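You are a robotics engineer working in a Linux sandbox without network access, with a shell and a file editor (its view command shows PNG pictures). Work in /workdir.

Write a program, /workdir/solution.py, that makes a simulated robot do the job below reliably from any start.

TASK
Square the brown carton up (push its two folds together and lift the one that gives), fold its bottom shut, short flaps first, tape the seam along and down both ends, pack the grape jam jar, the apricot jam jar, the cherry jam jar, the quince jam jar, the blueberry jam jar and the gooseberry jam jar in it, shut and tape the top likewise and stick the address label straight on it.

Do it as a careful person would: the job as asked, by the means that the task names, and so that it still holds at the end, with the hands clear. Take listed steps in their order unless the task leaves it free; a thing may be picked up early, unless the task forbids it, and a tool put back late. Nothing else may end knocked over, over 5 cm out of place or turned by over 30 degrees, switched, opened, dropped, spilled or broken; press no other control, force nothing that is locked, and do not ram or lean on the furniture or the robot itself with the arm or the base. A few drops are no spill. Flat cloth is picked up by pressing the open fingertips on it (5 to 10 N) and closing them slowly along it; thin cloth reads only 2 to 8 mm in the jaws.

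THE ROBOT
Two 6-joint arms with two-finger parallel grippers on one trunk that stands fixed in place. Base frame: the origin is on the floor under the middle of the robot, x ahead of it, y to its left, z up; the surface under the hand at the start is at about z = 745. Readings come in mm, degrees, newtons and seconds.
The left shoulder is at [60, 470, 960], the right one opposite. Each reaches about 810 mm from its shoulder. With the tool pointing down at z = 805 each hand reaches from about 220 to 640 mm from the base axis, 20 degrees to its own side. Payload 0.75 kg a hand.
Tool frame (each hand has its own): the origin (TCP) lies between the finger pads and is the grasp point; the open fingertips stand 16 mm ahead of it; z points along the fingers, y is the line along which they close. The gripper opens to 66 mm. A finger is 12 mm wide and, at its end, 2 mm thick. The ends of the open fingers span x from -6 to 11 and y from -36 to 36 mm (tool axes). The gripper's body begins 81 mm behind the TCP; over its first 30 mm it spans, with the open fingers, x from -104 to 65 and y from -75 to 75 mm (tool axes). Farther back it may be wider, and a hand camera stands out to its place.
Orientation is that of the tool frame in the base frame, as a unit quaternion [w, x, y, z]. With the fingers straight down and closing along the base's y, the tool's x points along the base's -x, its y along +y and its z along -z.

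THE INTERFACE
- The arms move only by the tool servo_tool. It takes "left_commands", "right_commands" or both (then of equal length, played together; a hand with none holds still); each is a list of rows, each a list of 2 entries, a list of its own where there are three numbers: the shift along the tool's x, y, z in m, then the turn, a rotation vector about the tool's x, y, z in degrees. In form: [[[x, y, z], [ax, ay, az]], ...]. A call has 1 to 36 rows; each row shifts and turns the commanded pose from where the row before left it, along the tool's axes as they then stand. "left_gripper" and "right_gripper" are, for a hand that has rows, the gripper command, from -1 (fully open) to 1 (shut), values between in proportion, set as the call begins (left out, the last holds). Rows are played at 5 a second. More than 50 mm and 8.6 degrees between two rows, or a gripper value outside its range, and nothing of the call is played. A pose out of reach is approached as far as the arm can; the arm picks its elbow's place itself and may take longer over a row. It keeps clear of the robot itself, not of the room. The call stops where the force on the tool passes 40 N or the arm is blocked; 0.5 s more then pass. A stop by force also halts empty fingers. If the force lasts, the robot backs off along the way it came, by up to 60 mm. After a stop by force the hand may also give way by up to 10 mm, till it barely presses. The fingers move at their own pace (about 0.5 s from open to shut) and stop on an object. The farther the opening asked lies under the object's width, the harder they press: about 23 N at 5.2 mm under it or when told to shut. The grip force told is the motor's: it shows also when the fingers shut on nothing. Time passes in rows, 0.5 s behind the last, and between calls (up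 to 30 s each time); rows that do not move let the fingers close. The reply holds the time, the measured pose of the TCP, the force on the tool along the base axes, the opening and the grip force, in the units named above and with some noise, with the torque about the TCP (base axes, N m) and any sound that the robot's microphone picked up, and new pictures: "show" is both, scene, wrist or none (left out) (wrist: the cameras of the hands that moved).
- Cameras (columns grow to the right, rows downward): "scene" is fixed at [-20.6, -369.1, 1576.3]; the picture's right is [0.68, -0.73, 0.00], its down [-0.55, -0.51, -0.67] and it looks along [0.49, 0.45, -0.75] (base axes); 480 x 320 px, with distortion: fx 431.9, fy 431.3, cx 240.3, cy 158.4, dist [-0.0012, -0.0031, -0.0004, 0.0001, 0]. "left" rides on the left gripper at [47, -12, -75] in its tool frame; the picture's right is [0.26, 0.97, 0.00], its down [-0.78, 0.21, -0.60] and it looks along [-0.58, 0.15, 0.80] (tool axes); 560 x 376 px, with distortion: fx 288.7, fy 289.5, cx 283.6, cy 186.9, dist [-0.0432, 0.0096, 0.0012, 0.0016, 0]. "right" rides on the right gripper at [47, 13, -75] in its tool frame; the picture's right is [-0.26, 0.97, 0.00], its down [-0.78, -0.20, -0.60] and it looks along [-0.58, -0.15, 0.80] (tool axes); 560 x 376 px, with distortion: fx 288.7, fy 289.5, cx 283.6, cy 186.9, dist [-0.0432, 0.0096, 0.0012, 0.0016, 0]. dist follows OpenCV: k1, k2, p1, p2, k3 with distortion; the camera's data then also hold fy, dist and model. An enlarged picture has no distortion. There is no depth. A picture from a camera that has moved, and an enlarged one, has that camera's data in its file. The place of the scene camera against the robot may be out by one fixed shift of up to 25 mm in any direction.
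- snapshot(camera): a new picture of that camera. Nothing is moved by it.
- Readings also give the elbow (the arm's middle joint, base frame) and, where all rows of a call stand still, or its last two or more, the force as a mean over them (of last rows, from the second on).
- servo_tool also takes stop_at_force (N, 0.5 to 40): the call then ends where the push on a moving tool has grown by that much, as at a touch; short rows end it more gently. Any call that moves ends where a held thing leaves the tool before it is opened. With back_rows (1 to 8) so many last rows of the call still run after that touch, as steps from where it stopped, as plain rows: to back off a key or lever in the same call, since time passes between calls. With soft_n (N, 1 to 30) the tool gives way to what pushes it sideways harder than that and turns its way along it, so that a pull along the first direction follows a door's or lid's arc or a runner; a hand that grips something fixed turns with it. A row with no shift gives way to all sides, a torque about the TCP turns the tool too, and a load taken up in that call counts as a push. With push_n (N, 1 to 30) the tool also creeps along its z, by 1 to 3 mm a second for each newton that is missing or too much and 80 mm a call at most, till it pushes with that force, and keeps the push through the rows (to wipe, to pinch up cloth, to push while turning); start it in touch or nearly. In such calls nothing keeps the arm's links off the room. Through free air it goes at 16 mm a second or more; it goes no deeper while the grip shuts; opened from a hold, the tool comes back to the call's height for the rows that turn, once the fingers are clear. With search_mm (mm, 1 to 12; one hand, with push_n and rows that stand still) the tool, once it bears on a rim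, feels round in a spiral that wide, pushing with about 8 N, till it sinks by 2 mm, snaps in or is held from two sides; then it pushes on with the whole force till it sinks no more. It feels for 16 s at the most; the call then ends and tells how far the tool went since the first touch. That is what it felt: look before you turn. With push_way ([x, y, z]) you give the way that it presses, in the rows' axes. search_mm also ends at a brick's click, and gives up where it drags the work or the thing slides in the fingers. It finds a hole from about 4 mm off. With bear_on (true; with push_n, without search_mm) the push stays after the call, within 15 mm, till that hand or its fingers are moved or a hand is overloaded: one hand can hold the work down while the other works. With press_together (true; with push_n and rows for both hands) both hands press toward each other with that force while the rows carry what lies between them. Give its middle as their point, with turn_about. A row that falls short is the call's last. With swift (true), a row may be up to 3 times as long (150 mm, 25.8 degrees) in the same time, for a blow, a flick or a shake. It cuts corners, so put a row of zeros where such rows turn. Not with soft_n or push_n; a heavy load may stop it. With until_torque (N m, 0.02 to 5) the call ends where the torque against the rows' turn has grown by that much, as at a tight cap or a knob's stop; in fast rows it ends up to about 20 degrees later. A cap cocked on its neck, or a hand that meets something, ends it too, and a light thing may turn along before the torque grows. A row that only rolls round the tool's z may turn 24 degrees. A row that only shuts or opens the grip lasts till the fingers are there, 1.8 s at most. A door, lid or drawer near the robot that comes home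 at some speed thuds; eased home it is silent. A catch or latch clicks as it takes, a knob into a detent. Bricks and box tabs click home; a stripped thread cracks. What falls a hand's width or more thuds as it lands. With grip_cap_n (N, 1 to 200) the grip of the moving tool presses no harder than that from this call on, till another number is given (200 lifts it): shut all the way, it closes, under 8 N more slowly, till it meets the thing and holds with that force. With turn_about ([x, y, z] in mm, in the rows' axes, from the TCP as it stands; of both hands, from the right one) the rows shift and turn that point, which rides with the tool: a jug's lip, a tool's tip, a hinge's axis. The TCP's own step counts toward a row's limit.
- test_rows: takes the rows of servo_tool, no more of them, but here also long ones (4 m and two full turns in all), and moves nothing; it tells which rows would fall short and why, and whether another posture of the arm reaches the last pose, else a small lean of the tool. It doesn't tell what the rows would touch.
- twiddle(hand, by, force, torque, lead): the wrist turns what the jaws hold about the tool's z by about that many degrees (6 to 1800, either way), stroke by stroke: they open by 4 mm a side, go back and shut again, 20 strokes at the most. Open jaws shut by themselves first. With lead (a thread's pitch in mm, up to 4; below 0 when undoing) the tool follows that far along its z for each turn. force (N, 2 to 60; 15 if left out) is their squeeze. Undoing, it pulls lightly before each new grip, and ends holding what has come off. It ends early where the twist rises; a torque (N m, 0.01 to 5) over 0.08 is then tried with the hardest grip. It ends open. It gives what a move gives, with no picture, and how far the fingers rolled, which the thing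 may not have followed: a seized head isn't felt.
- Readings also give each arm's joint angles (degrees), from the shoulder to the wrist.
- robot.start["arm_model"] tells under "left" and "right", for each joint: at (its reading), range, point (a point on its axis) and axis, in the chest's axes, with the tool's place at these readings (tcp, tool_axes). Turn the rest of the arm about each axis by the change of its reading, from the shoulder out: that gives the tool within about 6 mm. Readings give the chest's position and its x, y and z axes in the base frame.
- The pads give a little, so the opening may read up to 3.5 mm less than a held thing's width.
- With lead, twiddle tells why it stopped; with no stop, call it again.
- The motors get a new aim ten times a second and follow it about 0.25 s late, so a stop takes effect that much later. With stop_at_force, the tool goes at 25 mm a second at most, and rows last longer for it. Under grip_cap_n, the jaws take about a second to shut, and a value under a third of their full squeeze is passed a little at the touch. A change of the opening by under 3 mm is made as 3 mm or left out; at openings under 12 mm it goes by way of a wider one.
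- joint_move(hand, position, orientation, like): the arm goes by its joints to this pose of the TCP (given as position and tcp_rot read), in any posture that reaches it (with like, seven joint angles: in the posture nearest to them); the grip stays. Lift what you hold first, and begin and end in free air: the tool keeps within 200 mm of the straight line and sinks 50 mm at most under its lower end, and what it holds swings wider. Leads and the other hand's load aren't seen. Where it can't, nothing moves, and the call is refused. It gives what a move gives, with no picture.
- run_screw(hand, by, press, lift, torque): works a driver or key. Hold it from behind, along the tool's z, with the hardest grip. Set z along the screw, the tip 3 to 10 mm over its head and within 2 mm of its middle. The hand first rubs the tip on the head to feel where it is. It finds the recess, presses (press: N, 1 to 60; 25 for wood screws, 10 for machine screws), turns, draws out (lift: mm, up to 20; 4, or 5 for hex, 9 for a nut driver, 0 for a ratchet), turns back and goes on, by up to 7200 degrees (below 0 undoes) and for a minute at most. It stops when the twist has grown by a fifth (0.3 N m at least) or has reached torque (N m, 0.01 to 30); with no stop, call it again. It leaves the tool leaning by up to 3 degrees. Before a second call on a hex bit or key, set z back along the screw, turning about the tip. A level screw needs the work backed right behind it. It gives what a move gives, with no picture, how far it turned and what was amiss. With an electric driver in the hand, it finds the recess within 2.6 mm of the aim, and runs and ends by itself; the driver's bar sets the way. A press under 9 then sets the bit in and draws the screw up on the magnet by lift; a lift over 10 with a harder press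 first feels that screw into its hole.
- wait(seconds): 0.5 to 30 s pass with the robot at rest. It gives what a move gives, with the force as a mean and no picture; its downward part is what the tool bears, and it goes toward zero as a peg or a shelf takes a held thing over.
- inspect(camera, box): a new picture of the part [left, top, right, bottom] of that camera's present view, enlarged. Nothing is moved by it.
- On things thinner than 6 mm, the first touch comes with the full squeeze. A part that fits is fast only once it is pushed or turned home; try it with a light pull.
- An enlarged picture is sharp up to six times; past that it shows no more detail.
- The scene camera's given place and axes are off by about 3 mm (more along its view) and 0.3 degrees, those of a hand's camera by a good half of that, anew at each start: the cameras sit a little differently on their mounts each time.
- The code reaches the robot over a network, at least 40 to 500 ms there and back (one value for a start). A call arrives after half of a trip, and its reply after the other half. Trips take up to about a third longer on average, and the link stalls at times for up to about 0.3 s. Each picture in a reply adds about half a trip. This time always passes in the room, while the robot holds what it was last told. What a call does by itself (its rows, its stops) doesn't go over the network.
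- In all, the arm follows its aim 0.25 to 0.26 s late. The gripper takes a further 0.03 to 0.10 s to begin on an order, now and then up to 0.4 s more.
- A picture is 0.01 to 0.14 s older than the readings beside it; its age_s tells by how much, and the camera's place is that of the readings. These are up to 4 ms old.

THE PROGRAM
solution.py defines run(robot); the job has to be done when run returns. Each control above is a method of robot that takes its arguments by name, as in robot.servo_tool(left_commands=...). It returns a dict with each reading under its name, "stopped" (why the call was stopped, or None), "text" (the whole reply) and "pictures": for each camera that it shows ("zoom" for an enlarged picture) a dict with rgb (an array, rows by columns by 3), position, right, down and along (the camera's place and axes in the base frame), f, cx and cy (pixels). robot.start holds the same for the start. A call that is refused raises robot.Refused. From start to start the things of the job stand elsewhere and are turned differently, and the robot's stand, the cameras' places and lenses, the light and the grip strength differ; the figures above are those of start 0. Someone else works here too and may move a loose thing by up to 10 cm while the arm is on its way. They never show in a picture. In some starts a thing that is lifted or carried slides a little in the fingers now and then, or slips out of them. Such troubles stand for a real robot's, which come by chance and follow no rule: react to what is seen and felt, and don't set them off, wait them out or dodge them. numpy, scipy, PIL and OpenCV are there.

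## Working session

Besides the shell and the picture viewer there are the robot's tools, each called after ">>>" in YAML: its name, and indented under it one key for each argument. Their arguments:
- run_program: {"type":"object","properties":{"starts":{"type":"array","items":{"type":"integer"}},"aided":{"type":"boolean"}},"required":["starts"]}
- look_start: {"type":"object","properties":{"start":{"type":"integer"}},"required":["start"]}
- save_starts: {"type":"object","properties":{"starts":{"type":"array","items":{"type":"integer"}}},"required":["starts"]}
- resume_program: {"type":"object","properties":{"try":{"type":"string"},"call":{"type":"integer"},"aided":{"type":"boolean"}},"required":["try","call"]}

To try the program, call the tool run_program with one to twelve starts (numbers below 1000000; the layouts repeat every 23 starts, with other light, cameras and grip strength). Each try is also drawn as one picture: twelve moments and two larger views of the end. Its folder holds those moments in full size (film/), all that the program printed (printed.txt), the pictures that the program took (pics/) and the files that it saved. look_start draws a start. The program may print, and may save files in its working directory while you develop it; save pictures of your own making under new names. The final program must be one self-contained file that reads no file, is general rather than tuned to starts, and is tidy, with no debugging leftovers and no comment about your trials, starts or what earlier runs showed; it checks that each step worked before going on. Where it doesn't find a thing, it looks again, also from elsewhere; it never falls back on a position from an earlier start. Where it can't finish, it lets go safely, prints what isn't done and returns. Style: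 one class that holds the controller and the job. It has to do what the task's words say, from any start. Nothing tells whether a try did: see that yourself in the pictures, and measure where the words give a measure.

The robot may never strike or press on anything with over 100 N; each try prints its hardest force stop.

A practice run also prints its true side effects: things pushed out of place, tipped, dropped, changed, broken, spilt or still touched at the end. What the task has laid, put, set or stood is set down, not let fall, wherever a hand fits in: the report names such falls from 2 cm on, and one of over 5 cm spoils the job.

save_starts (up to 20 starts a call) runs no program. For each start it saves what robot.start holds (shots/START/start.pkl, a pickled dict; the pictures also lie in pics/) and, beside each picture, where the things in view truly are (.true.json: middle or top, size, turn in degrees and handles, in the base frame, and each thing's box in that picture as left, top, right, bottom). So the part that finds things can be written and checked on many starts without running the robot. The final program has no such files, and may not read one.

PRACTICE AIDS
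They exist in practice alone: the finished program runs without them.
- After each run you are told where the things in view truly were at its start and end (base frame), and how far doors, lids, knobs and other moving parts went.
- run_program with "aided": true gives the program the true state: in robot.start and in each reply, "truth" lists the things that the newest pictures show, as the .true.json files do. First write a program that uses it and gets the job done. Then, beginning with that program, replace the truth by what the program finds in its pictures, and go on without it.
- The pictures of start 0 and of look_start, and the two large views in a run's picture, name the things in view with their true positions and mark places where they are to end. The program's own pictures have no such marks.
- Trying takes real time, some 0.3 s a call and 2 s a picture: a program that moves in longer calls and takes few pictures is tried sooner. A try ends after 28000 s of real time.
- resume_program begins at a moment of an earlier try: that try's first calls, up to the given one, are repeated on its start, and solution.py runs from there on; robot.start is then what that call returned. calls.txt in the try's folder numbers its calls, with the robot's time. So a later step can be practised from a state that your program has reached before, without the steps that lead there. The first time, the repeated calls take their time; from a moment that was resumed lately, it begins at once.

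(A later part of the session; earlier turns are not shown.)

```bash
cd /workdir && sed -n 1,480p p5_job.py
```

```text
    # ------------------------------------------------------------------ setting the carton up

    def site(self, points, x, y, enough=40):
        """How good the best place near this one is, where the points that belong to it keep clear of everything, and it."""
        places = [(x + dx, y + dy) for dx in range(-10, 21, 5) for dy in range(-120, 36, 5)]
        return max((min(gaps(points(place), self.fixed()).min(), enough) - 0.2 * np.linalg.norm(place - vec(x, y)), place)
                   for place in places)

    def at_work(self, state):
        """The carton upright where both hands have room to work on it, and the right arm can run the gun along it."""
        def placed(place):
            return changed(state, place, WORK_YAW + place[1] / 10, 0)

        def points(place):
            return np.r_[outline(placed(place)), skin([block((-135, -32, 0), (140, 32, 60), *carton_pose(placed(place)))])]

        return placed(self.site(points, 335, 10, 14)[1])

    def opening(self, state):
        """The side from which a hand hooks the flat in this state, its poses and the pinning hand's, and how well they suit."""
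        def planned(side):
            hooks, pins = HANDS[::side]
            hook, hook_room = self.choose(hooks, partial(hooking, side), product((-35, -15), (45, 55, 65)),
                                          [(state, 0, 10), (state, 0), (state, 40), (state, 90)])
            if min(hook_room, room) < -10:
                return side, None, None, min(hook_room, room) - 20
            options = product((-80, -95), (47, 41, 36), (0, -10, 10, -20, 20, -30, 30), (1, -1))
            pin, pin_room = self.choose(pins, partial(pinning, side, state), options,
                                        [(134, 30), (131, 0), (104, 0)], self.fixed() + [rising], 0, 7)
            return side, hook, pin, min(room, hook_room + 4, pin_room)

        room = 2 * gaps(outline(state), self.fixed()).min()
        rising = block((-170, -110, 70), (170, 110, 140), ground(state)[0], rot(EZ, state[2]))
        return max(map(planned, (1, -1)), key=lambda found: found[-1])

    def lay_out(self):
        """Slide the flat to where both hands can work on it, its folds near and far."""
        def score(state):
            value = self.opening(state)[-1]
            return min(value, self.standing_up(opened(state), upright)[1]) if value > -15 else value

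        def as_goal(state):
            value = score(state)
            if value > -15:
                for hand in HANDS:
                    value = min(value, 6 + best(ALONGS, partial(self.room_to_squeeze, state, hand, 90), 4)[1])
            return value

        upright = self.standing(opened(self.box)[4])
        places = [changed(self.box, vec(x, y) + 170 * heading(yaw)[:2], yaw)
                  for x, y, yaw in product((198, 212), range(-95, 96, 10), range(-15, 16, 5))]
        places.sort(key=lambda state: abs(abs(state[1]) - 55) + 3 * abs(state[2] - 4 * np.sign(state[1]))
                    + abs(state[0] - 368) + 0.3 * abs(state[1] - self.box[1]))
        goal, value = best(places, as_goal, enough=7)
        for slides in range(7):
            self.note("GOAL", goal[:3], round(value))
            room = score(self.box) if abs(wrap(self.box[2])) < 20 else -99
            if room > min(3, value - 3) - 1.5 * slides:
                return
            if not self.slide(goal):
                if room > -8:
                    return
                places = [state for state in places if abs(state - goal).max() > 12]
                goal, value = best(places, as_goal, enough=7)
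        raise RuntimeError("the flat carton won't slide into place")

    def room_to_squeeze(self, state, hand, facing, along):
        return best((-1, 1), lambda roll: self.suits(hand, [squeezing(hand, facing, along, roll, state, 6)])[0])[1]

    def way_to_slide(self, goal):
        """Search for a way to slide the flat to the goal; gives the first grip on it and the states that it passes."""
        start, cell = self.box, vec(14, 14, 8)
        target = np.round(np.r_[goal[:2] - start[:2], wrap(goal[2] - start[2])] / cell)
        grips = [(facing, left, right) for facing in (0, 90, 180, 270) for left in ALONGS
                 for right in (left, left - 34, left + 34) if max(abs(left), abs(right)) < (136 if facing % 180 else 75)]

        def state(node):
            return goal if all(node == target) else start + np.r_[cell * node, np.zeros(10)]

        @cache
        def free(node):
            return gaps(outline(state(node)), self.fixed()).min()

        @cache
        def fits(node, hand, facing, along):
            return self.room_to_squeeze(state(node), hand, facing, along)

        def room(node, grip):
            if free(node) < min(3, free((0, 0, 0)), free(tuple(target))) or sin(state(node)[2] + grip[0]) < 0.1:
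                return -99
            return min(max(free(node), 0), *[fits(node, hand, grip[0], along) for hand, along in zip(HANDS, grip[1:])])

        queue, seen = [(0, 0, (((0, 0, 0), grip),)) for grip in grips], set()
        while queue and len(seen) < 30000:
            _, cost, way = heappop(queue)
            node, grip = way[-1]
            if way[-1] in seen or seen.add(way[-1]) or room(node, grip) < -4:
                continue
            if all(node == target):
                leg = [state(node) for node, _ in takewhile(lambda part: part[1] == way[0][1], way)]
                self.note("WAY", len(seen), round(cost), [(state(n)[:3].round().tolist(), g) for (n, g), (_, h) in zip(way, way[1:] + ((0, 0),)) if g != h])
                return way[0][1], leg[1:] or leg
            cost += max(0, 8 - room(node, grip)) / 3 + abs(grip[1] - grip[2]) / 200
            moves = [(tuple(a + b for a, b in zip(node, by)), grip, np.linalg.norm(by))
                     for by in product((-1, 0, 1), repeat=3)]
            for near, other, length in moves + [(node, other, 6) for other in grips if node != (0, 0, 0)]:
                heappush(queue, (cost + length + 3 * np.linalg.norm(near - target), cost + length, (*way, (near, other))))
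        return None, []

    def slide(self, goal):
        """Squeeze the flat between both hands, and slide it as far toward the goal as one grip allows, if any does."""
        start, (grip, path) = self.box, self.way_to_slide(goal)
        for count in range(len(path), 0, -1):
            path = path[:count]
            found = [self.choose(hand, partial(squeezing, hand, grip[0], along), [(-1,), (1,)],
                                 [(state, 6) for state in (start, *path)]) for hand, along in zip(HANDS, grip[1:])]
            if min(value for _, value in found) > -6:
                break
        else:
            return False
        hands = {hand: maker for hand, (maker, _) in zip(HANDS, found)}
        self.go_both(hands, [(start, 10, 40), (path[-1],)])
        self.confirm()

        def squeeze(state, force):
            return {hand: SIDE[hand] * force * heading(state[2] + grip[0]) for hand in HANDS}

        self.move_both(hands, (start, 9, 12), (start, 9), grip=66, step=8)
        self.move_both(hands, (start, -2), step=2, pushes=squeeze(start, 7))
        self.move_both(hands, *[(state, -2) for state in path], step=8, pushes=squeeze(path[-1], 7))
        self.move_both(hands, (path[-1], 8), step=3, pushes=squeeze(start, 0))
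        self.move_both(hands, (path[-1], 15, 50))
        self.find_carton(path[-1], start)
        return True

    def open_up(self):
        """Pin the flat's lower side down, push the far fold against the pin and lift it."""
        self.lay_out()
        flat, (_, u, v) = self.box, ground(self.box)
        side, hooking_at, pin = self.opening(flat)[:3]
        (hooks, pins), pull, hook = HANDS[::side], unit(u + 0.28 * side * v), partial(hooking_at, flat)
        self.note("PIN", side, pin.args[2:])
        self.go(pins, pin(134, 30), pin(104, 0))
        self.go(hooks, moved(hook(0, 10), 40 * EZ), hook(90))
        self.confirm()
        self.move(pins, pin(131, 8), grip=0)
        self.move(pins, pin(131, -7), step=2)
        level = self.lag(pins)[2] - 7
        self.note("table", round(level, 1))
        self.move(pins, pin(133, level + 5.5), pin(124, level + 5.5), step=2)
        self.settle(pins, 1)
        self.move(pins, pin(114, level + 5.5), pin(111, level + 3), pin(108, level - 1), step=2)
        self.note("landed", round(self.lag(pins)[2] - 1, 1))
        self.move(pins, pin(108, level + 2), push=-10 * EZ)
        hook = partial(hooking_at, self.confirm(hooks))
        self.move(hooks, moved(hook(0, 10), 12 * EZ), hook(0, 10), step=4, grip=66)
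        self.move(hooks, hook(0), step=3, push=-4 * pull)
        self.move(hooks, hook(6), hook(12), step=4)
        self.note_state()
        self.move(pins, pin(104, level + 2), step=3, push=4 * side * v - 10 * EZ)
        self.play({hand: [self.aim(hand)] * 3 for hand in HANDS}, pushes={pins: 5 * pull - 25 * EZ, hooks: -10 * pull})
        self.move(hooks, hook(18, 0, 136), hook(25, 0, 136), step=4)
        self.note_state()
        self.move(hooks, *[hook(angle, 3, 130) for angle in range(30, 91, 5)], step=12)
        self.note_state()
        self.move(hooks, *[hook(angle, 3, 130) for angle in range(85, 34, -5)], hook(35, 25), step=15, push=0 * EZ)
        self.move(pins, pin(104, level + 10), pin(134, 30), push=0 * EZ)
        self.find_carton(opened(flat), flat)
        if self.box[4] < 25:
            raise RuntimeError("the carton stays flat")

    def standing(self, skew):
        """The tube upright with its folds left and right, where it has room to swing as it lands and to be squeezed."""
        def sited(line):
            tube, *squeezed = [carton(0, 0, line - diagonal(angle)[1], 0, angle) for angle in (skew, 90, 135)]
            points = outline(*squeezed, *[changed(tube, swing * ground(tube)[2][:2]) for swing in (-35, 0, 35)])
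            value, place = self.site(lambda place: points + vec(*place, 0), 345, 40, 30)
            return value - 0.3 * abs(line - 90), changed(tube, place)

        return max(map(sited, (90, 80, 100, 72)), key=lambda found: found[0])[1]

    def standing_up(self, lying, end):
        """The right hand's poses that stand the lying tube up, and how well they suit."""
        option, value = best(product((-65, -80), (0, -15, 15), (25, 35), (1, -1)),
                             lambda o: self.suits("right", carrying(lying, end, 90, 2, *o))[0])
        return option and carrying(lying, end, 90, 2, *option), value

    def pinch(self, hand):
        if not 0.8 < self.grip(hand, 0) < 9:
            raise RuntimeError("the jaws missed the flap")

    def carry(self, hand, poses, end):
        """Take the carton by a flap and set it down in another state."""
        if not poses:
            raise RuntimeError(f"the {hand} hand can't reach the flap")
        self.go(hand, *poses)
        self.confirm()
        self.move(hand, poses[1], step=15, grip=66)
        self.pinch(hand)
        self.way_back[hand] = partial(self.retrace, hand, poses[1:-1])
        self.move(hand, *poses[2:-2])
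        self.release(hand)
        self.move(hand, poses[-2], step=3)
        self.shift(hand, max(0, self.lag(hand)[2] - 5) * EZ)
        self.note_state()
        self.grip(hand, 30)
        self.move(hand, poses[-1])
        self.find_carton(end, self.box)

    def turn_to(self, place, yaw):
        """Lift the upright carton a little by a long flap, and set it down at this place and yaw, or halfway there."""
        start = self.box
        turns = sorted((wrap(yaw - start[2]), wrap(yaw + 180 - start[2])), key=abs)
        options = [(hand, changed(start, place, start[2] + share * turn), 35, flap, along, lean, 0, roll)
                   for share in (1, 0.5) for turn in turns if abs(turn) < 125 for lean in (0, 15, -15)
                   for along in (0, -40, 40) for hand in HANDS for flap in (2, 0) for roll in (1, -1)]
        (hand, *option), _ = best(options, lambda o: self.suits(o[0], carrying(start, *o[1:]))[0], 6)
        self.note("TURN", hand, option[0][:3], option[1:], round(_))
        self.carry(hand, carrying(start, *option), option[0])

    def square_up(self):
        """Squeeze the two folds toward each other, farther each time, until the tube springs back square.

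        Half-open jaws centre the folds; a sharp fold would jam deep in them, so it is pushed with narrow ones.
        """
        def room(hand):
            poses = [cradling(hand, self.box, *key) for key in ((self.box[4], 70), (self.box[4],), (150,))]
            return self.suits(hand, poses)[0]

        farthest = 142
        for _ in range(8):
            tube, skew = self.box, self.box[4]
            if skew > 85:
                return
            if abs(fold_line(tube) - 90) > 25 or min(map(room, HANDS)) < -5:
                upright = self.standing(skew)
                self.turn_to(upright[:2], upright[2])
                continue
            hands = {hand: partial(cradling, hand, tube) for hand in HANDS}
            width, end = (26, farthest) if skew > 57 else (np.interp(skew, (28, 52), (8, 15)), 108)
            self.go_both(hands, [(skew, 70), (skew,), (150,)])
            self.confirm()
            self.move_both(hands, (skew, 10), grip=60, step=15)
            self.move_both(hands, (skew, 7), grip=26)
            self.move_both(hands, (skew, 9, width), step=5)
            self.move_both(hands, (skew, 9, width), grip=width)
            self.move_both(hands, (skew, 0, width), step=4)
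            self.move_both(hands, *[(angle, -4, width) for angle in np.linspace(skew, end, 12)], step=10)
            self.note_state()
            self.call("wait", seconds=6)
            self.move_both(hands, *[(angle, 0, width) for angle in np.linspace(end, skew, 8)], (skew, 30), step=10)
            sprung = 65 if end < farthest else 90
            self.find_carton(changed(tube, yaw=tube[2] + diagonal(skew)[1] - diagonal(sprung)[1], skew=sprung), tube)
            farthest += 5 * (skew > 57)
        raise RuntimeError("the carton won't stay square")

    def clasp(self, hands, path, steps):
        """Take the carton between both hands by its end walls, and let it go again; the path's keys are for `tipping`."""
        self.go_both(hands, path)
        self.confirm()
        legs = [(path[1:2], 12, 0), (path[2:3], 2, 7), *[(path[a:b], step, 7) for a, b, step in steps],
                (path[-2:-1], 1, 0), (path[-1:], 12, 0)]
        for keys, step, force in legs:
            self.move_both(hands, *keys, step=step, grip=66,
                           pushes={hand: -SIDE[hand] * force * heading(keys[0][1]) for hand in HANDS})
            self.note_state()

    def shove(self, place, yaw):
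        """Slide the upright carton between both hands to this place and yaw, or part of the way."""
        M = self.upright()[0] + 10 * EZ
        way = np.r_[place - M[:2], 0, wrap(yaw - self.box[2])]

        def keys(share, swing):
            points = [(M + t * way[:3], self.box[2] + t * way[3], swing) for t in np.linspace(0, share, 5)]
            (start, *first), (end, *last) = points[0], points[-1]
            return [(start + 40 * EZ, *first, 35), (start, *first, 8), *[(*point, 0) for point in points],
                    (end, *last, 5), (end + 40 * EZ, *last, 35)]

        def planned(*option):
            return {hand: self.choose(hand, partial(tipping, hand), [(1,), (-1,)], keys(*option)) for hand in HANDS}

        option, value = best(product((1, 0.5), (0, -20, 20, -40, 40)),
                             lambda option: min(found[1] for found in planned(*option).values()), 3)
        self.note("SHOVE", way, option, round(value))
        if value < -8:
            raise RuntimeError("the hands have no room round the carton")
        self.clasp({hand: found[0] for hand, found in planned(*option).items()}, keys(*option), [(3, 7, 5)])
        self.find_carton(changed(self.box, M[:2] + option[0] * way[:2], self.box[2] + option[0] * way[3]), self.box)

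    def centre(self, loaded=False, slack=1.7):
        """Bring the upright carton to where both hands and the tape gun have room."""
        for _ in range(3):
            goal, light = self.at_work(self.box), not loaded and max(self.box[5], self.box[7]) < 15
            off = max(np.linalg.norm(self.box[:2] - goal[:2]) / 11, abs(wrap(2 * (self.box[2] - goal[2]))) / 4)
            if off < slack:
                return
            (self.turn_to if light else self.shove)(goal[:2], goal[2])

    def set_up(self):
        """From whatever state the flat carton has got to, make it a square tube that stands on its flaps."""
        if self.box[4] < 25:
            self.open_up()
        if self.box[3] > 45:
            upright = self.standing(self.box[4])
            poses, value = self.standing_up(self.box, upright)
            self.note("STAND", upright[:3], round(value))
            self.carry("right", poses if value > -8 else None, upright)
        if self.box[3] > 45:
            raise RuntimeError("the carton doesn't stand")
        self.square_up()
        self.centre(slack=1)

    # ------------------------------------------------------------------ flaps

    def upright(self):
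        """The upright carton's middle, and the ways along it (away from the robot) and across it."""
        if abs(wrap(self.box[2] - WORK_YAW)) > 90:
            self.box = np.r_[self.box[:2], wrap(self.box[2] + 180), self.box[3:5],
                             np.roll(self.box[5:].reshape(2, 4), 2, 1).ravel()]
        return carton_pose(self.box)[0], *ground(self.box)[1:]

    def roll_flap(self, flap, farthest, rest):
        """Take a flap in the jaws, roll it to an angle and let it go at another; unlike a push, that shifts nothing."""
        self.upright()
        first, blocks = self.box[5 + flap], self.fixed() + plates(self.box)[5 - flap % 2:8:2]

        def rolling(hand, along, lean, roll, angle, back=0):
            return backed(pinching(self.box, flap, angle, 25, along, lean, roll), back)

        def score(option):
            poses = [rolling(*option, *key) for key in ((first, 70), (first,), ((first + farthest) / 2,), (farthest,))]
            return self.suits(option[0], poses, blocks, 30)[0]

        option, value = best(product(HANDS[::1 if flap > 1 else -1], (0, 15, -15), (0, 10, -10, 20, -20), (1, -1)), score, 6)
        self.note("ROLL", option, round(value))
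        hand, roll = option[0], partial(rolling, *option)
        self.go(hand, roll(first, 70), roll(farthest))
        self.confirm()
        self.move(hand, roll(first), step=15, grip=44)
        self.pinch(hand)
        self.move(hand, *map(roll, np.linspace(first, farthest, 10)), push=-6 * EZ)
        self.note_state()
        self.move(hand, *map(roll, np.linspace(farthest, rest, 4)[1:]), push=0 * EZ)
        self.grip(hand, 30)
        self.move(hand, roll(rest - 2, 75))
        self.find_carton(changed(self.box, upper=np.where(np.arange(4) == flap, rest, self.box[5:9])))

    def crease_short_flaps(self, deepest):
        """Fold each short flap in beyond level while the other hand backs the carton, and let it spring back."""
        for flap in (0, 2, 1, 3):
            self.upright()
            if flap % 2 == 0 and self.box[5 + flap] > 18:
                self.roll_flap(flap, -35, -10)
            if flap % 2 and self.box[5 + flap] < 15:
                self.roll_flap(flap, 48, 24)
        M, u, _ = self.upright()
        first = {"left": self.box[8], "right": self.box[6]}
        options = list(product((20, 30), (0, 10, -10, 20, -20, 30, -30), (1, -1)))
        hands = {hand: self.plan(hand, partial(folding, M, -SIDE[hand] * u, False, 44, 0), options,
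                                 [(first[hand], 95, 18), (0, 15), (45, 50), (90, 50), (deepest, 50)]) for hand in HANDS}
        for hand in HANDS:
            self.go(hand, hands[hand](first[hand], 95, 18), hands[hand](90, 50))
        self.confirm(within=13)
        self.play({hand: line(self.aim(hand), [hands[hand](first[hand], 55, out) for out in (18, 4)], 12)
                   for hand in HANDS}, dict.fromkeys(HANDS, 44))
        for hand in HANDS:
            sweep = [hands[hand](angle, 54) for angle in np.linspace(first[hand], deepest, 9)]
            self.move(hand, *sweep, *sweep[:1:-1], step=12)
        self.move_both(hands, (20, 95, 10))
        self.find_carton(changed(self.box, upper=(self.box[5], 55, self.box[7], 55)))
        if min(self.box[6], self.box[8]) < 30:
            raise RuntimeError("a short flap stays up")

    def hold_short_flaps(self):
        """The open right hand holds both short flaps down, one under each finger; returns its pose over them."""
        M, u, v = self.upright()
        left = partial(folding, M, u, False, 0, 20, 35, 0, 1)
        right = partial(folding, M, -u, False, 66, 15, 0, -14, -1)
        self.go("left", left(20, 85), left(90, 42))
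        self.go("right", right(30, 90), right(92, 66), moved(right(92, 67), 60 * EZ))
        self.confirm()
        self.move("left", left(45, 50), left(70, 44), left(93, 42), step=12, grip=0)
        self.move("right", right(35, 55), right(45, 52), right(70, 52), right(92, 54), step=12, grip=66)
        self.move("right", moved(right(92, 69), -3 * EZ), step=5, push=-6 * EZ - 2 * u)
        goal = self.aim("right")
        for _ in range(3):
            short = (self.measured("right")[0] - goal[0]) @ u
            if short > 2:
                self.shift("right", -0.8 * short * u, step=3)
        self.move("left", left(70, 44), left(45, 50), left(10, 95, 10), step=12)
        self.box = changed(self.box, upper=(self.box[5], 90, self.box[7], 90))
        self.note_state()
        return moved(right(92, 67), 70 * EZ)

    def start_long_flap(self, empty):
        """The left hand folds its long flap over the short ones; gives the poses by which it lets go again.

        The empty carton would slide away from a push, so there the jaws take the flap and roll it.
        """
        (M, _, v), beside = self.upright(), self.fixed() + self.other_arm("left")
        if empty:
            roll = self.plan("left", lambda along, lean, roll, angle: pinching(self.box, 2, angle, 16, along, lean, roll),
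                             product((-70, -55), (55, 45), (1, -1)), [(0,), (25,), (45,)], beside)
            self.go("left", backed(roll(0), 70), roll(65))
            self.move("left", roll(0), step=15, grip=40)
            self.pinch("left")
            self.move("left", *map(roll, range(5, 46, 5)), push=-8 * EZ)
            return [roll(55), roll(65)], [roll(55), roll(45), roll(35)], backed(roll(30), 70)
        push = self.plan("left", partial(creeping, M, -v), product((-60, -75), (50, 35, 65), (-1, 1)),
                         [(0, 95, 25), (0, 58), (48, 52), (65, 52)], beside, 0)
        self.go("left", push(0, 95, 25), push(65, 52))
        self.move("left", push(0, 62, 20), step=12, grip=0)
        self.move("left", *[push(angle, 60) for angle in (0, 8, 15, 22, 30)], push(40, 55), push(48, 52), step=8)
        return [push(65, 52)], [push(45, 55), push(25, 60)], push(10, 95, 10)

    def shut_flaps(self, empty):
        """Shut the upper flaps, short ones first; the left hand ends astride the seam and holds them."""
        fresh = (self.box[5:9] < (25, 45, 25, 45)).any()
        if fresh:
            self.crease_short_flaps(115 if empty else 106)
            above = self.hold_short_flaps()
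            onward, back, away = self.start_long_flap(empty)
            self.note("LONG", self.lag("left"), self.last["left_gripper_width"])
            if np.linalg.norm(self.lag("left")) > 16 or self.last["left_gripper_width"] > 10:
                raise RuntimeError("a short flap is in the long one's way")
            self.move("right", above, step=12, push=0 * EZ)
            self.move("left", *onward, step=8, push=-12 * EZ * empty)
            self.box = changed(self.box, upper=(self.box[5], 90, 65, 90))
            self.note_state()
        M, u, v = self.upright()

        def pushing(middle, side, roll, angle, radius, out=0):
            return folding(M, v, True, 0, np.interp(angle, (60, 90), (middle, -45)), 30, side, roll, angle, radius, out)

        right = self.plan("right", pushing, product((15, 0, -15), (0, 10, -10, 20, -20, 30, -30), (-1, 1)),
                          [(0, 95, 30), (0, 50), (45, 50), (90, 50)], self.fixed() + self.other_arm("right"), 0)
        self.go("right", right(0, 95, 30), right(90, 50))
        self.move("right", right(0, 60, 20), step=12, grip=0)
        self.move("right", *[right(angle, 61) for angle in (0, 8, 15, 22, 30)], right(45, 55), right(60, 52), step=8)
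        self.note_state()
        self.move("right", right(75, 50), right(90, 48), step=8, push=-15 * EZ)
        self.note_state()
        if fresh:
            self.move("left", *back, step=8, push=0 * EZ)
            self.grip("left", 30)
            self.move("left", away)
        self.box = changed(self.box, upper=(85, 90, 32, 90))
        self.note_state()

        def astride(along, side, roll, angle, radius, out=0):
            return creeping(M, -v, along, side, roll, angle, radius, out - 33, 0)

        left = self.plan("left", astride, product((-15, -25), (50, 40, 60), (-1, 1)), [(0, 100, 5), (30, 52), (90, 38)],
                         self.fixed() + self.other_arm("left"))
        self.go("left", left(0, 100, 5), left(90, 38))
        self.grip("left", 66)
        self.move("left", left(10, 55), left(30, 52), left(45, 48), left(60, 44), step=10)
        self.move("left", left(75, 41), left(90, 38), step=6, push=-25 * EZ)
        self.note_state()
        if abs(self.lag("left")[2]) > 8:
            raise RuntimeError("the flaps don't lie flat")
        self.move("right", right(70, 55), moved(right(60, 55), 60 * EZ - 50 * v), step=12, push=0 * EZ)
        self.find_carton(changed(self.box, upper=SHUT), changed(self.box, upper=(52, 85, 85, 85)), hands=["right"])
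        if not is_shut(self.box):
            raise RuntimeError("a flap has sprung open")

    # ------------------------------------------------------------------ tape

    def holding_gun(self, place, axes, spot=np.zeros(3)):
        """The right hand's pose that has this spot of the gun at the place, and the gun's axes so."""
        point, R = seat_of(self.seat)
        return place + axes @ (point - spot), axes @ R

    def resting_gun(self, place, height=0, nose=0):
        """The pose that holds the gun at or above a place; with its nose up, the wrist keeps from going straight."""
        return self.holding_gun(vec(*place[:2], GUN_LEVEL + height), rot(EZ, place[2]) @ rot(EY, -nose))

    def taping(self, along, height, tilt, shift=0):
        """The pose that has the gun's roller so far along the seam from its middle, and so high above it.
```

```bash
cd /workdir && sed -n 480,960p p5_job.py
```

```text
        """The pose that has the gun's roller so far along the seam from its middle, and so high above it.

        A steep gun leans a little aside, to keep the wrist from going straight.
        """
        (M, u, _), tilt = self.upright(), min(tilt, self.steepest)
        place = M + along * u + (HINGE[0] + BOARD / 2 + height) * EZ + shift
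        axes = rot(u, np.interp(tilt, (-19, -13), (0, -4))) @ gun_axes(rot(EZ, self.swerve) @ u, tilt)
        return self.holding_gun(place, axes, ROLLER)

    def plan_taping(self):
        """Turn the gun a little off the seam's line, or hold it less steep, if the arm can't get round otherwise."""
        def score(option):
            self.steepest, self.swerve = option
            return self.suits("right", [self.taping(*key) for key in TAPE_WAY], [])[0]

        option, value = best(product((-13, -15, -17, -19), sorted(range(-6, 7), key=abs)), score, 0)
        self.note("SWERVE", option, round(value))
        if value < -8:
            raise RuntimeError("the carton stands out of the tape gun's reach")
        self.steepest, self.swerve = option

    def take_gun(self):
        """Take the tape gun by its handle, and hold it ready beyond the carton's far end."""
        yaw = self.places["tape gun"][2]
        self.find("right", "tape gun", yaw, 80 * heading(yaw) - 30 * EZ, rises=(75, 66), distances=(320, 350))
        self.seat, place = GRASP, self.places["tape gun"]
        pose = self.resting_gun(place)
        self.go("right", backed(pose, 70), pose)
        self.move("right", backed(pose, 35), grip=56)
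        self.confirm_thing("right", "tape gun")
        self.settle("right", 1.5)
        self.move("right", pose, step=10)
        if not 14 < self.grip("right", 0) < 28:
            raise RuntimeError("the jaws missed the tape gun")
        self.things.pop("tape gun")
        self.gun_home = self.gun_home or tuple(place)
        self.way_back["right"] = self.put_gun
        self.bear_gun(GRASP + vec(-1, 0, 1.5))
        self.shift("right", 30 * EZ, step=6)
        self.move("right", self.resting_gun(place, 70, 18), step=12, turn=3)
        self.check_gun()
        self.go("right", *[self.taping(*key) for key in TAPE_WAY])
        self.check_gun()

    def bear_gun(self, seat):
        point, R = seat_of(seat)
        self.seat, self.load["right"] = seat, (GUN_MASS, (GUN_CENTRE - point) @ R, (skin(GUN, 30) - point) @ R)

    def see_gun(self):
        """See how the gun sits in the jaws now."""
        seat, support = fit_seat(self.view("right"))
        self.note_seat(seat, support)
        if borne_out(support) > 0.17:
            self.bear_gun(seat)

    def check_gun(self):
        self.see_gun()
        if abs(self.seat - GRASP).max() > 9:
            raise RuntimeError("the tape gun has slid in the jaws")
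        self.plan_taping()

    def put_gun(self):
        """Lay the gun back where it was first taken, or as near as the arm gets with it as it sits in the jaws."""
        def way(place):
            return [self.resting_gun(place, *key) for key in ((70, 18), (25,), (0,))]

        def score(place):
            return min(self.suits("right", way(place), [])[0], gaps(skin(bulk("tape gun", place)), self.fixed()[1:]).min() - 12)

        self.see_gun()
        place, _ = best([self.gun_home + vec(ahead, 0, turn) for ahead in (0, 18, 32) for turn in (0, 12, -12)], score, -9)
        if np.linalg.norm((self.aim("right")[0] - way(place)[0][0])[:2]) > 20:
            self.go("right", *way(place))
            self.see_gun()
        _, above, pose = way(place)
        self.move("right", above)
        self.move("right", pose, step=4)
        self.release("right")
        self.put("tape gun", place)
        self.gun_home = None
        self.move("right", pose, pose, pose)
        self.grip("right", 56)
        self.draw_off("right")

    def run_tape(self, press):
        """Roll tape up the far wall, along the seam and down the near wall, and cut it there.

        On the far wall the gun stands steep, or its side plate would keep the roller off. On the near one it gives in
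        the jaws, and the hand follows up.
        """
        (M, u, v), (point, R) = self.upright(), seat_of(self.seat)
        spot, shift = (ROLLER - point) @ R, np.zeros(3)

        def roll(*keys, step=6, push=None, give=0):
            self.move("right", *[self.taping(*key, shift + give) for key in keys], step=step, turn=3, about=spot,
                      push=None if push is None else push[0] * u + push[1] * EZ)
            self.note_roller(M + 50.25 * EZ + shift, u)

        self.heard = ""
        for harder in range(3):
            roll((135, 25, -19), (130, -35, -18), step=15, push=(0, 0))
            roll((121, -35, -14), (116, -35, -13), step=3)
            wall = self.bear("right", -(7 + harder) * u, spot)
            roll((116, -10, -13), step=4, give=wall)
            if "rip" in self.heard:
                break
            self.note("NO RIP")
            roll((130, -10, -18), push=(0, 0))
        else:
            roll((135, 50, -19))
            raise RuntimeError("the tape doesn't stick to the carton")
        shift += wall
        roll((116, 4, -16), (109, 16, -19), step=4, push=(-1, 0))
        roll((92, 17, -19), (92, 12, -19), step=4, push=(0, 0))
        shift += self.bear("right", -12 * EZ, spot)
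        roll((50, 12, -19), step=8)
        self.hold_aside(M, u, v)
        roll((-40, 12, -25), (-95, 12, -40), step=10)
        roll((-108, 12, -45), step=4, push=(-2, -8))
        roll((-122, 8, -48), (-126, -4, -51), step=4, push=(0, 0))
        roll((-122, -14, -55), (-116, -14, -55), step=2)
        shift += self.bear("right", 6 * u, spot, 6)
        give = np.zeros(3)
        for height in (-22, -31, -40):
            give += self.bear("right", press * u, spot, max(0, 18 - give @ u))
            self.note("  give", round(give @ u))
            roll((-116, height, -55), step=4, give=give)
        for farther in (0, 2, 4):
            roll((-115, -42 - farther, -48), (farther / 2 - 114, -42 - farther, farther - 36), push=(6, 0), give=give / 2)
            if "snap" in self.heard:
                break
            self.note("NO SNAP")
        roll((-126, -38, -36), push=(0, 0))
        roll((-136, -10, -36), (-140, 30, -30))
        self.note("heard", self.heard)
        self.shift("left", 60 * EZ, push=0 * EZ)
        roll((-100, 55, -28), (0, 55, -25), (135, 50, -19), step=20)

    def hold_aside(self, M, u, v):
        """The left hand leaves the seam and holds the carton down beside it."""
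        def pressing(roll, height):
            return tips_at(M + 52 * v - 15 * u + (HINGE[0] + 5 + height) * EZ, frame(slant(-v, 45), y=roll * u))

        side = self.plan("left", pressing, [(1,), (-1,)], [(50,), (0,)])
        self.move("left", *[moved(self.aim("left"), by) for by in (15 * EZ, 60 * EZ - 30 * u + 60 * v)],
                  step=12, push=0 * EZ)
        self.go("left", side(50), side(0))
        self.move("left", side(0), step=8)
        self.move("left", side(-1), side(-1), push=-25 * EZ)

    def taped(self):
        """Look at the shut carton from both ends: does tape run along the seam and down them?"""
        M, u, v = self.upright()
        top, seams, walls = M + (HINGE[0] + BOARD / 2) * EZ, [], []

        def covered(points):
            pixels = project(view, points[:, None] + vec(-50, -42, 42, 50, -10, 0, 10)[:, None] * v)
            yellow = sample(likeness(view, "card"), pixels)[..., 3]
            return np.median(yellow[:, 4:], 1) - np.median(yellow[:, :4], 1) > 0.15

        for hand in HANDS:
            end = SIDE[hand] * u
            view = self.look(hand, top + 80 * end, yaw_of(-end) - 30 * SIDE[hand], (45, 55), (280, 240))
            self.park(hand)
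            seams.append(covered(top + np.arange(-88, 89, 8)[:, None] * u))
            walls.append(covered(top + (LONG + BOARD) * end - np.arange(10, 31, 5)[:, None] * EZ).mean())
            self.note_views("taped", [view])
        self.note("  tape", np.any(seams, 0).mean(), walls)
        return np.any(seams, 0).mean() > 0.9 and min(walls) > 0.7

    def close_end(self, empty):
        """Shut the upper flaps and tape them; a strip that falls short gets another over it, up to three."""
        while not (self.strips[empty] and is_shut(self.box) and self.taped()):
            self.find_carton(self.box, *[changed(self.box, upper=SPRUNG)] * bool(is_shut(self.box)))
            if self.strips[empty] >= 3:
                if not is_shut(self.box):
                    raise RuntimeError("the tape doesn't hold the flaps")
                self.undone.append("taping down both ends")
                return
            self.centre(not empty)
            self.shut_flaps(empty)
            self.mark("shut%d" % empty)
            self.tape_end(empty)

    def tape_end(self, empty):
        self.seat = GRASP
        self.plan_taping()
        self.persist(self.take_gun, partial(self.let_go, "right"))
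        self.run_tape(7 + self.strips[empty])
        self.strips[empty] += 1
        self.put_gun()
        self.find_carton()

    # ------------------------------------------------------------------ turning over

    def righting(self, lying):
        """A hand and its poses that stand the carton from its side on its shut end, and how well they suit."""
        end, walls = self.at_work(lying), plates(lying)[:4]

        def score(option):
            poses = carrying(lying, end, 5, 2, 0, *option[1:])
            return min(self.suits(option[0], poses, width=50)[0], self.suits(option[0], poses[:2], walls, 50)[0] + 10)

        option, value = best(product(HANDS, (30, 15, 0, -15, -30), (30, 22), (1, -1)), score)
        self.note("righting", option, round(value))
        return option and (option[0], carrying(lying, end, 5, 2, 0, *option[1:]), end), value

    def tip_over(self):
        """Lift the carton by its end walls near an upper edge, and lay it on its side as it swings round."""
        M, _, v = self.upright()
        yaw, corner = self.box[2], M - 56 * v + 34 * EZ

        def lying(x, y, turned):
            return carton(x, y, turned, 90, 180 - self.box[4], lower=SHUT)

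        def keys(x, y, turned):
            end, across = vec(x, y, TABLE + 129.5) + 34 * heading(turned + 90), heading(turned + 90)
            return [(corner + 40 * EZ, yaw, -25, 15), (corner, yaw, -25, 8), (corner, yaw, -25, 0),
                    (corner + 25 * EZ, yaw, -25, 0), (end - 80 * across + 80 * EZ, turned, -25, 0)] + [
                (end - 80 * (1 - t) * across + 80 * (1 - t**1.6) * EZ, turned, 15 - 25 * t, 0)
                for t in np.linspace(0, 1, 7)] + [(end, turned, -10, 4), (end + 50 * EZ, turned, -20, 20)]

        def planned(*place):
            return {hand: self.choose(hand, partial(tipping, hand), [(1,), (-1,)], keys(*place)) for hand in HANDS}

        def score(place):
            value = gaps(outline(lying(*place)), self.fixed()).min()
            if value > 0:
                value = min(value, *[found[1] for found in planned(*place).values()])
            return min(value, self.righting(lying(*place))[1]) if value > 0 else value - 20

        places = sorted(product((380, 365, 395, 350), range(-55, 86, 20), (-60, -50, -70, -80)),
                        key=lambda place: abs(place[0] - 380) + abs(place[1] - M[1] - 5) + 2 * abs(place[2] + 60))
        place, value = best(places, score, enough=6)
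        self.note("TIP", place, round(value))
        self.clasp({hand: found[0] for hand, found in planned(*place).items()}, keys(*place),
                   [(3, 4, 6), (4, 5, 10), (5, 12, 10)])
        self.find_carton(lying(*place), self.box)

    def turn_over(self):
        """From whatever state the carton has got to, stand it on its taped end."""
        if self.box[3] < 45 and not is_shut(self.box, lower=True):
            self.centre()
            self.tip_over()
        if self.box[3] > 45:
            found, value = self.righting(self.box)
            if value < -8:
                raise RuntimeError("no hand reaches the lying carton's flap")
            self.carry(*found)
        if self.box[3] > 45 or not is_shut(self.box, lower=True):
            raise RuntimeError("the carton hasn't turned over")

    # ------------------------------------------------------------------ packing

    def spread_flaps(self):
        """Bend the short flaps outward, to make room for the hand."""
        self.upright()

        def rolling(flap, farthest, lean, roll, share, back=0):
            return backed(pinching(self.box, flap, -share * farthest, 29, 0, lean, roll), back)

        hands = {hand: self.plan(hand, partial(rolling, 2 - SIDE[hand]), product((55, 45), (0, -15, 15, -30, 30, -45), (1, -1)),
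                                 [(0, 60), (0,), (0.5,), (1,), (0.55, 50)]) for hand in HANDS}
        self.go_both(hands, [(0, 60), (1,)])
        self.confirm()
        self.move_both(hands, (0,), grip=44)
        self.move_both(hands, (0,), (0,), (0,), grip=0)
        self.move_both(hands, *zip(np.linspace(0.1, 1, 10)), pushes=dict.fromkeys(HANDS, -3 * EZ))
        self.move_both(hands, *zip(np.linspace(0.9, 0.55, 5)), pushes=dict.fromkeys(HANDS, 0 * EZ))
        self.move_both(hands, (0.55,), (0.55,), grip=30)
        self.move_both(hands, (0.55, 55))
        self.find_carton(changed(self.box, upper=(0, -27, 0, -27)))

    def pack(self, name):
        """Lift a jar from where it stands, and stand it in its place in the carton."""
        along, across = SLOTS[JARS.index(name)]
        self.centre(name != JARS[0])
        if min(self.box[6], self.box[8]) > -15:
            self.spread_flaps()
        self.find("left", name, yaw_of(self.places[name] - self.arm["left"][1]))
        others = self.fixed(name)

        def lid(height=0):
            M, u, v = self.upright()
            place = M + np.interp(height, (80, 170), (62 * along, 31 * along - 31)) * u + 31 * across * v
            return vec(*place[:2], TABLE + (7.5 if along else 3.5) + JAR_HEIGHT + height)

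        def in_carton(pitch, lean, height):
            _, u, v = self.upright()
            return tips_at(lid(height) - 14 * EZ, rot(u, lean * across) @ rot(v, -pitch) @ frame(-EZ, x=-across * v))

        def at_jar(pitch, lean, turn, height):
            inward = (self.arm["left"][1] - self.places[name]) * (1, 1, 0)
            inward *= np.interp(height, (80, 170), (0, max(0, 1 - 520 / np.linalg.norm(inward))))
            return tips_at(self.places[name] + inward + (height - 14) * EZ, rot(EZ, turn) @ in_carton(pitch, lean, 0)[1])

        def poses(*option):
            return [*[at_jar(*option, height) for height in (45, 0, 80, 170)],
                    *[in_carton(*option[:2], height) for height in (170, 80, 0)]]

        if np.linalg.norm(self.places[name] - lid()) > 14:
            options = product((11 * along, 11 * along + 5), (10, 16, 21), sorted(range(-170, 181, 10), key=abs))
            option, value = best(options, lambda option: self.suits("left", poses(*option), others)[0], 5)
            self.note("PACK", option, round(value))
            if value < -8:
                raise RuntimeError(f"the left hand has no room to pack the {name} jam jar")
            jar, slot = partial(at_jar, *option), partial(in_carton, *option[:2])
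            self.go("left", *poses(*option))
            self.places[name] = self.confirm_thing("left", name)
            self.move("left", jar(20))
            self.settle("left")
            self.move("left", jar(0), step=8)
            if not 40 < self.grip("left", 0) < 56:
                raise RuntimeError(f"the jaws missed the {name} jam jar")
            self.load["left"] = 0.15, vec(0, 0, 30), NO_LOAD[2]
            self.way_back["left"] = partial(self.retrace, "left", poses(*option)[1:])
            self.move("left", jar(20), step=8)
            self.move("left", jar(80), jar(170), slot(170), step=30)
            self.box = self.confirm("right")
            self.move("left", slot(80))
            self.settle("left")
            self.move("left", slot(15), step=12)
            self.move("left", slot(-2), step=4)
            self.release("left")
            self.put(name, lid())
            self.grip("left", 57)
            self.move("left", slot(80), slot(105), step=15)
            self.note_jars()
            self.confirm_thing("left", name)
            self.move("left", slot(150), step=15)
        self.things.pop(name)

    # ------------------------------------------------------------------ label

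    def stick_label(self):
        """Peel the label off its feeder, lay it along the carton's top and wipe it down."""
        M, u, v = self.upright()
        self.find("right", "label", self.places["label"][2] + 20, least=0.55, rises=(70, 60), distances=(260, 300))
        middle, way = vec(*self.places["label"][:2], LABEL_LEVEL), heading(self.places["label"][2])

        def taking(turn, lean, roll, along, height):
            R = frame(slant(rot(EZ, turn) @ way, lean), x=roll * np.cross(EZ, way))
            return tips_at(middle + (along - LABEL_LENGTH / 2) * way + height * EZ, R)

        def laying(turn, lean, roll, along, height):
            R = rot(v, 5) @ rot(EZ, yaw_of(u) - yaw_of(way)) @ taking(turn, lean, roll, 0, 0)[1]
            return tips_at(self.on_label(along, height), R)

        def wiping(lean, turn, roll, along, height):
            return tips_at(self.on_label(along, height + 2), frame(slant(rot(EZ, turn) @ -v, lean), y=roll * v))

        def poses(option):
            return [taking(*option, *key) for key in ((-40, 15), (13, 0), (25, 125))] + [
                laying(*option, *key) for key in ((-18, 110), (-41, 24), (-85, 35))]

        def score(option):
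            return min(self.suits("right", poses(option)[:3], self.fixed("label") + plates(self.box), 30)[0],
                       self.suits("right", poses(option), self.fixed("label"), 30)[0])

        option, value = best(product((15, 30, 0, 45, 60), (65, 55), (-1, 1)), score, 1)
        self.note("LABEL", option, round(value))
        if value < -8:
            raise RuntimeError("the right hand has no room at the label")
        take, lay = partial(taking, *option), partial(laying, *option)
        wipe = self.plan("left", wiping, product((30, 20, 10), (0, 20, -20, 40), (1, -1)),
                         [(50, 110), (45, 0), (-50, 0)], width=0)
        self.go("right", *poses(option))
        self.move("right", take(-15, 3), step=10, grip=26)
        self.confirm_thing("right", "label")
        self.settle("right")
        self.move("right", take(13, 0), step=6)
        self.grip("right", 0)
        self.move("right", take(13, 15), take(16, 35), take(22, 60), take(25, 125), step=5)
        self.way_back["right"] = partial(self.retrace, "right", [take(13, 0), take(16, 35), take(25, 125), lay(-18, 110)])
        self.box = self.confirm("left")
        self.move("right", lay(-18, 110))
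        self.go("left", wipe(50, 110), wipe(45, 0), wipe(-50, 0))
        self.move("right", lay(-18, 80))
        self.release("right")
        self.move("right", *[lay(*key) for key in ((-18, 62), (-27, 50), (-36, 36), (-41, 24))], step=5)
        self.move("left", wipe(45, 12), grip=0)
        self.move("left", wipe(45, -1), step=4, push=-8 * EZ)
        self.move("left", wipe(10, -1), step=8)
        self.grip("right", 14)
        self.move("right", lay(-55, 22), lay(-85, 35), step=5)
        self.shift("right", 60 * EZ - 80 * EY)
        self.move("left", wipe(-50, -1), step=8)
        self.shift("left", 100 * EZ, push=0 * EZ)

    def on_label(self, along, height):
        """A point over the line on the carton's top along which the label is to lie."""
        M, u, v = self.upright()
        return M + along * u - 25 * v + (HINGE[0] + BOARD / 2 + height) * EZ

    def labelled(self):
        """Does the label lie on the carton's top?"""
        middle = self.on_label(0, 0)
        place, support = locate([self.view(hand) for hand in HANDS], "white", partial(label_shape, height=middle[2]),
                                vec(*middle[:2], self.box[2]), (10, 10, 6), 48, range(-30, 31, 6))
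        self.note_label(place, support)
        if borne_out(support) > 0.4 and abs(place[2] - self.box[2]) > 10:
            self.undone.append("getting the label straight")
        return borne_out(support) > 0.4

    def label(self):
        if not self.labelled():
            self.stick_label()
            self.find_carton()
            if not self.labelled():
                raise RuntimeError("the label isn't on the carton")

    # ------------------------------------------------------------------ the job

    def retrace(self, hand, poses):
        """Bring what the hand holds back along the way that it came."""
        poses = line(poses[0], poses, 10)
        here = np.argmin([np.linalg.norm(p - self.aim(hand)[0]) for p, _ in poses])
        self.move(hand, *poses[here::-1], push=0 * EZ)

    def draw_off(self, hand):
        ways = [moved(backed(self.aim(hand), back), up * EZ) for back, up in ((55, 22), (0, 55), (35, 0))]
        way, value = best(ways, lambda way: self.suits(hand, [self.aim(hand), way], [], q=self.q[hand])[0], -4)
        if value > -12:
            self.move(hand, way, step=12)

    def let_go(self, *hands):
        """Put back what the hands hold, open them, and draw them off the work."""
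        for hand in hands or HANDS:
            if hand in self.way_back:
                with suppress(RuntimeError):
                    self.shift(hand, 15 * EZ, push=0 * EZ)
                self.way_back[hand]()
                self.release(hand)
            self.grip(hand, self.last[hand + "_gripper_width"] + 25, push=0 * EZ)
            self.draw_off(hand)

    def recover(self):
        self.let_go()
        if "unseen" not in self.things:
            self.find_carton()

    def persist(self, step, recover, tries=7):
        """Do a step; after trouble, recover and try it again."""
        for attempt in range(tries):
            try:
                if attempt:
                    recover()
                return step()
            except (RuntimeError, self.robot.Refused) as trouble:
                print("Trouble:", trouble)
                self.note_trouble(trouble)
        raise RuntimeError("it failed too often")

    def steps(self):
        return [("finding the things", self.find_things),
                ("squaring the carton up", self.set_up),
                ("shutting and taping its bottom", partial(self.close_end, True)),
                ("turning it over", self.turn_over),
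                *[(f"packing the {name} jam jar", partial(self.pack, name)) for name in JARS],
                ("shutting and taping its top", partial(self.close_end, False)),
                ("sticking the label on", self.label)]

    def work(self):
        steps = self.steps()
        with suppress(RuntimeError):
            while steps:
                self.persist(steps[0][1], self.recover)
                steps.pop(0)
        for ending in [self.let_go] * bool(steps) + [partial(self.park, hand) for hand in HANDS]:
            with suppress(RuntimeError, self.robot.Refused):
                ending()
        self.undone += [name for name, _ in steps]
        print("Not done: " + "; ".join(self.undone) if self.undone else "The parcel is done.")


def run(robot):
    Packer(robot).work()
```

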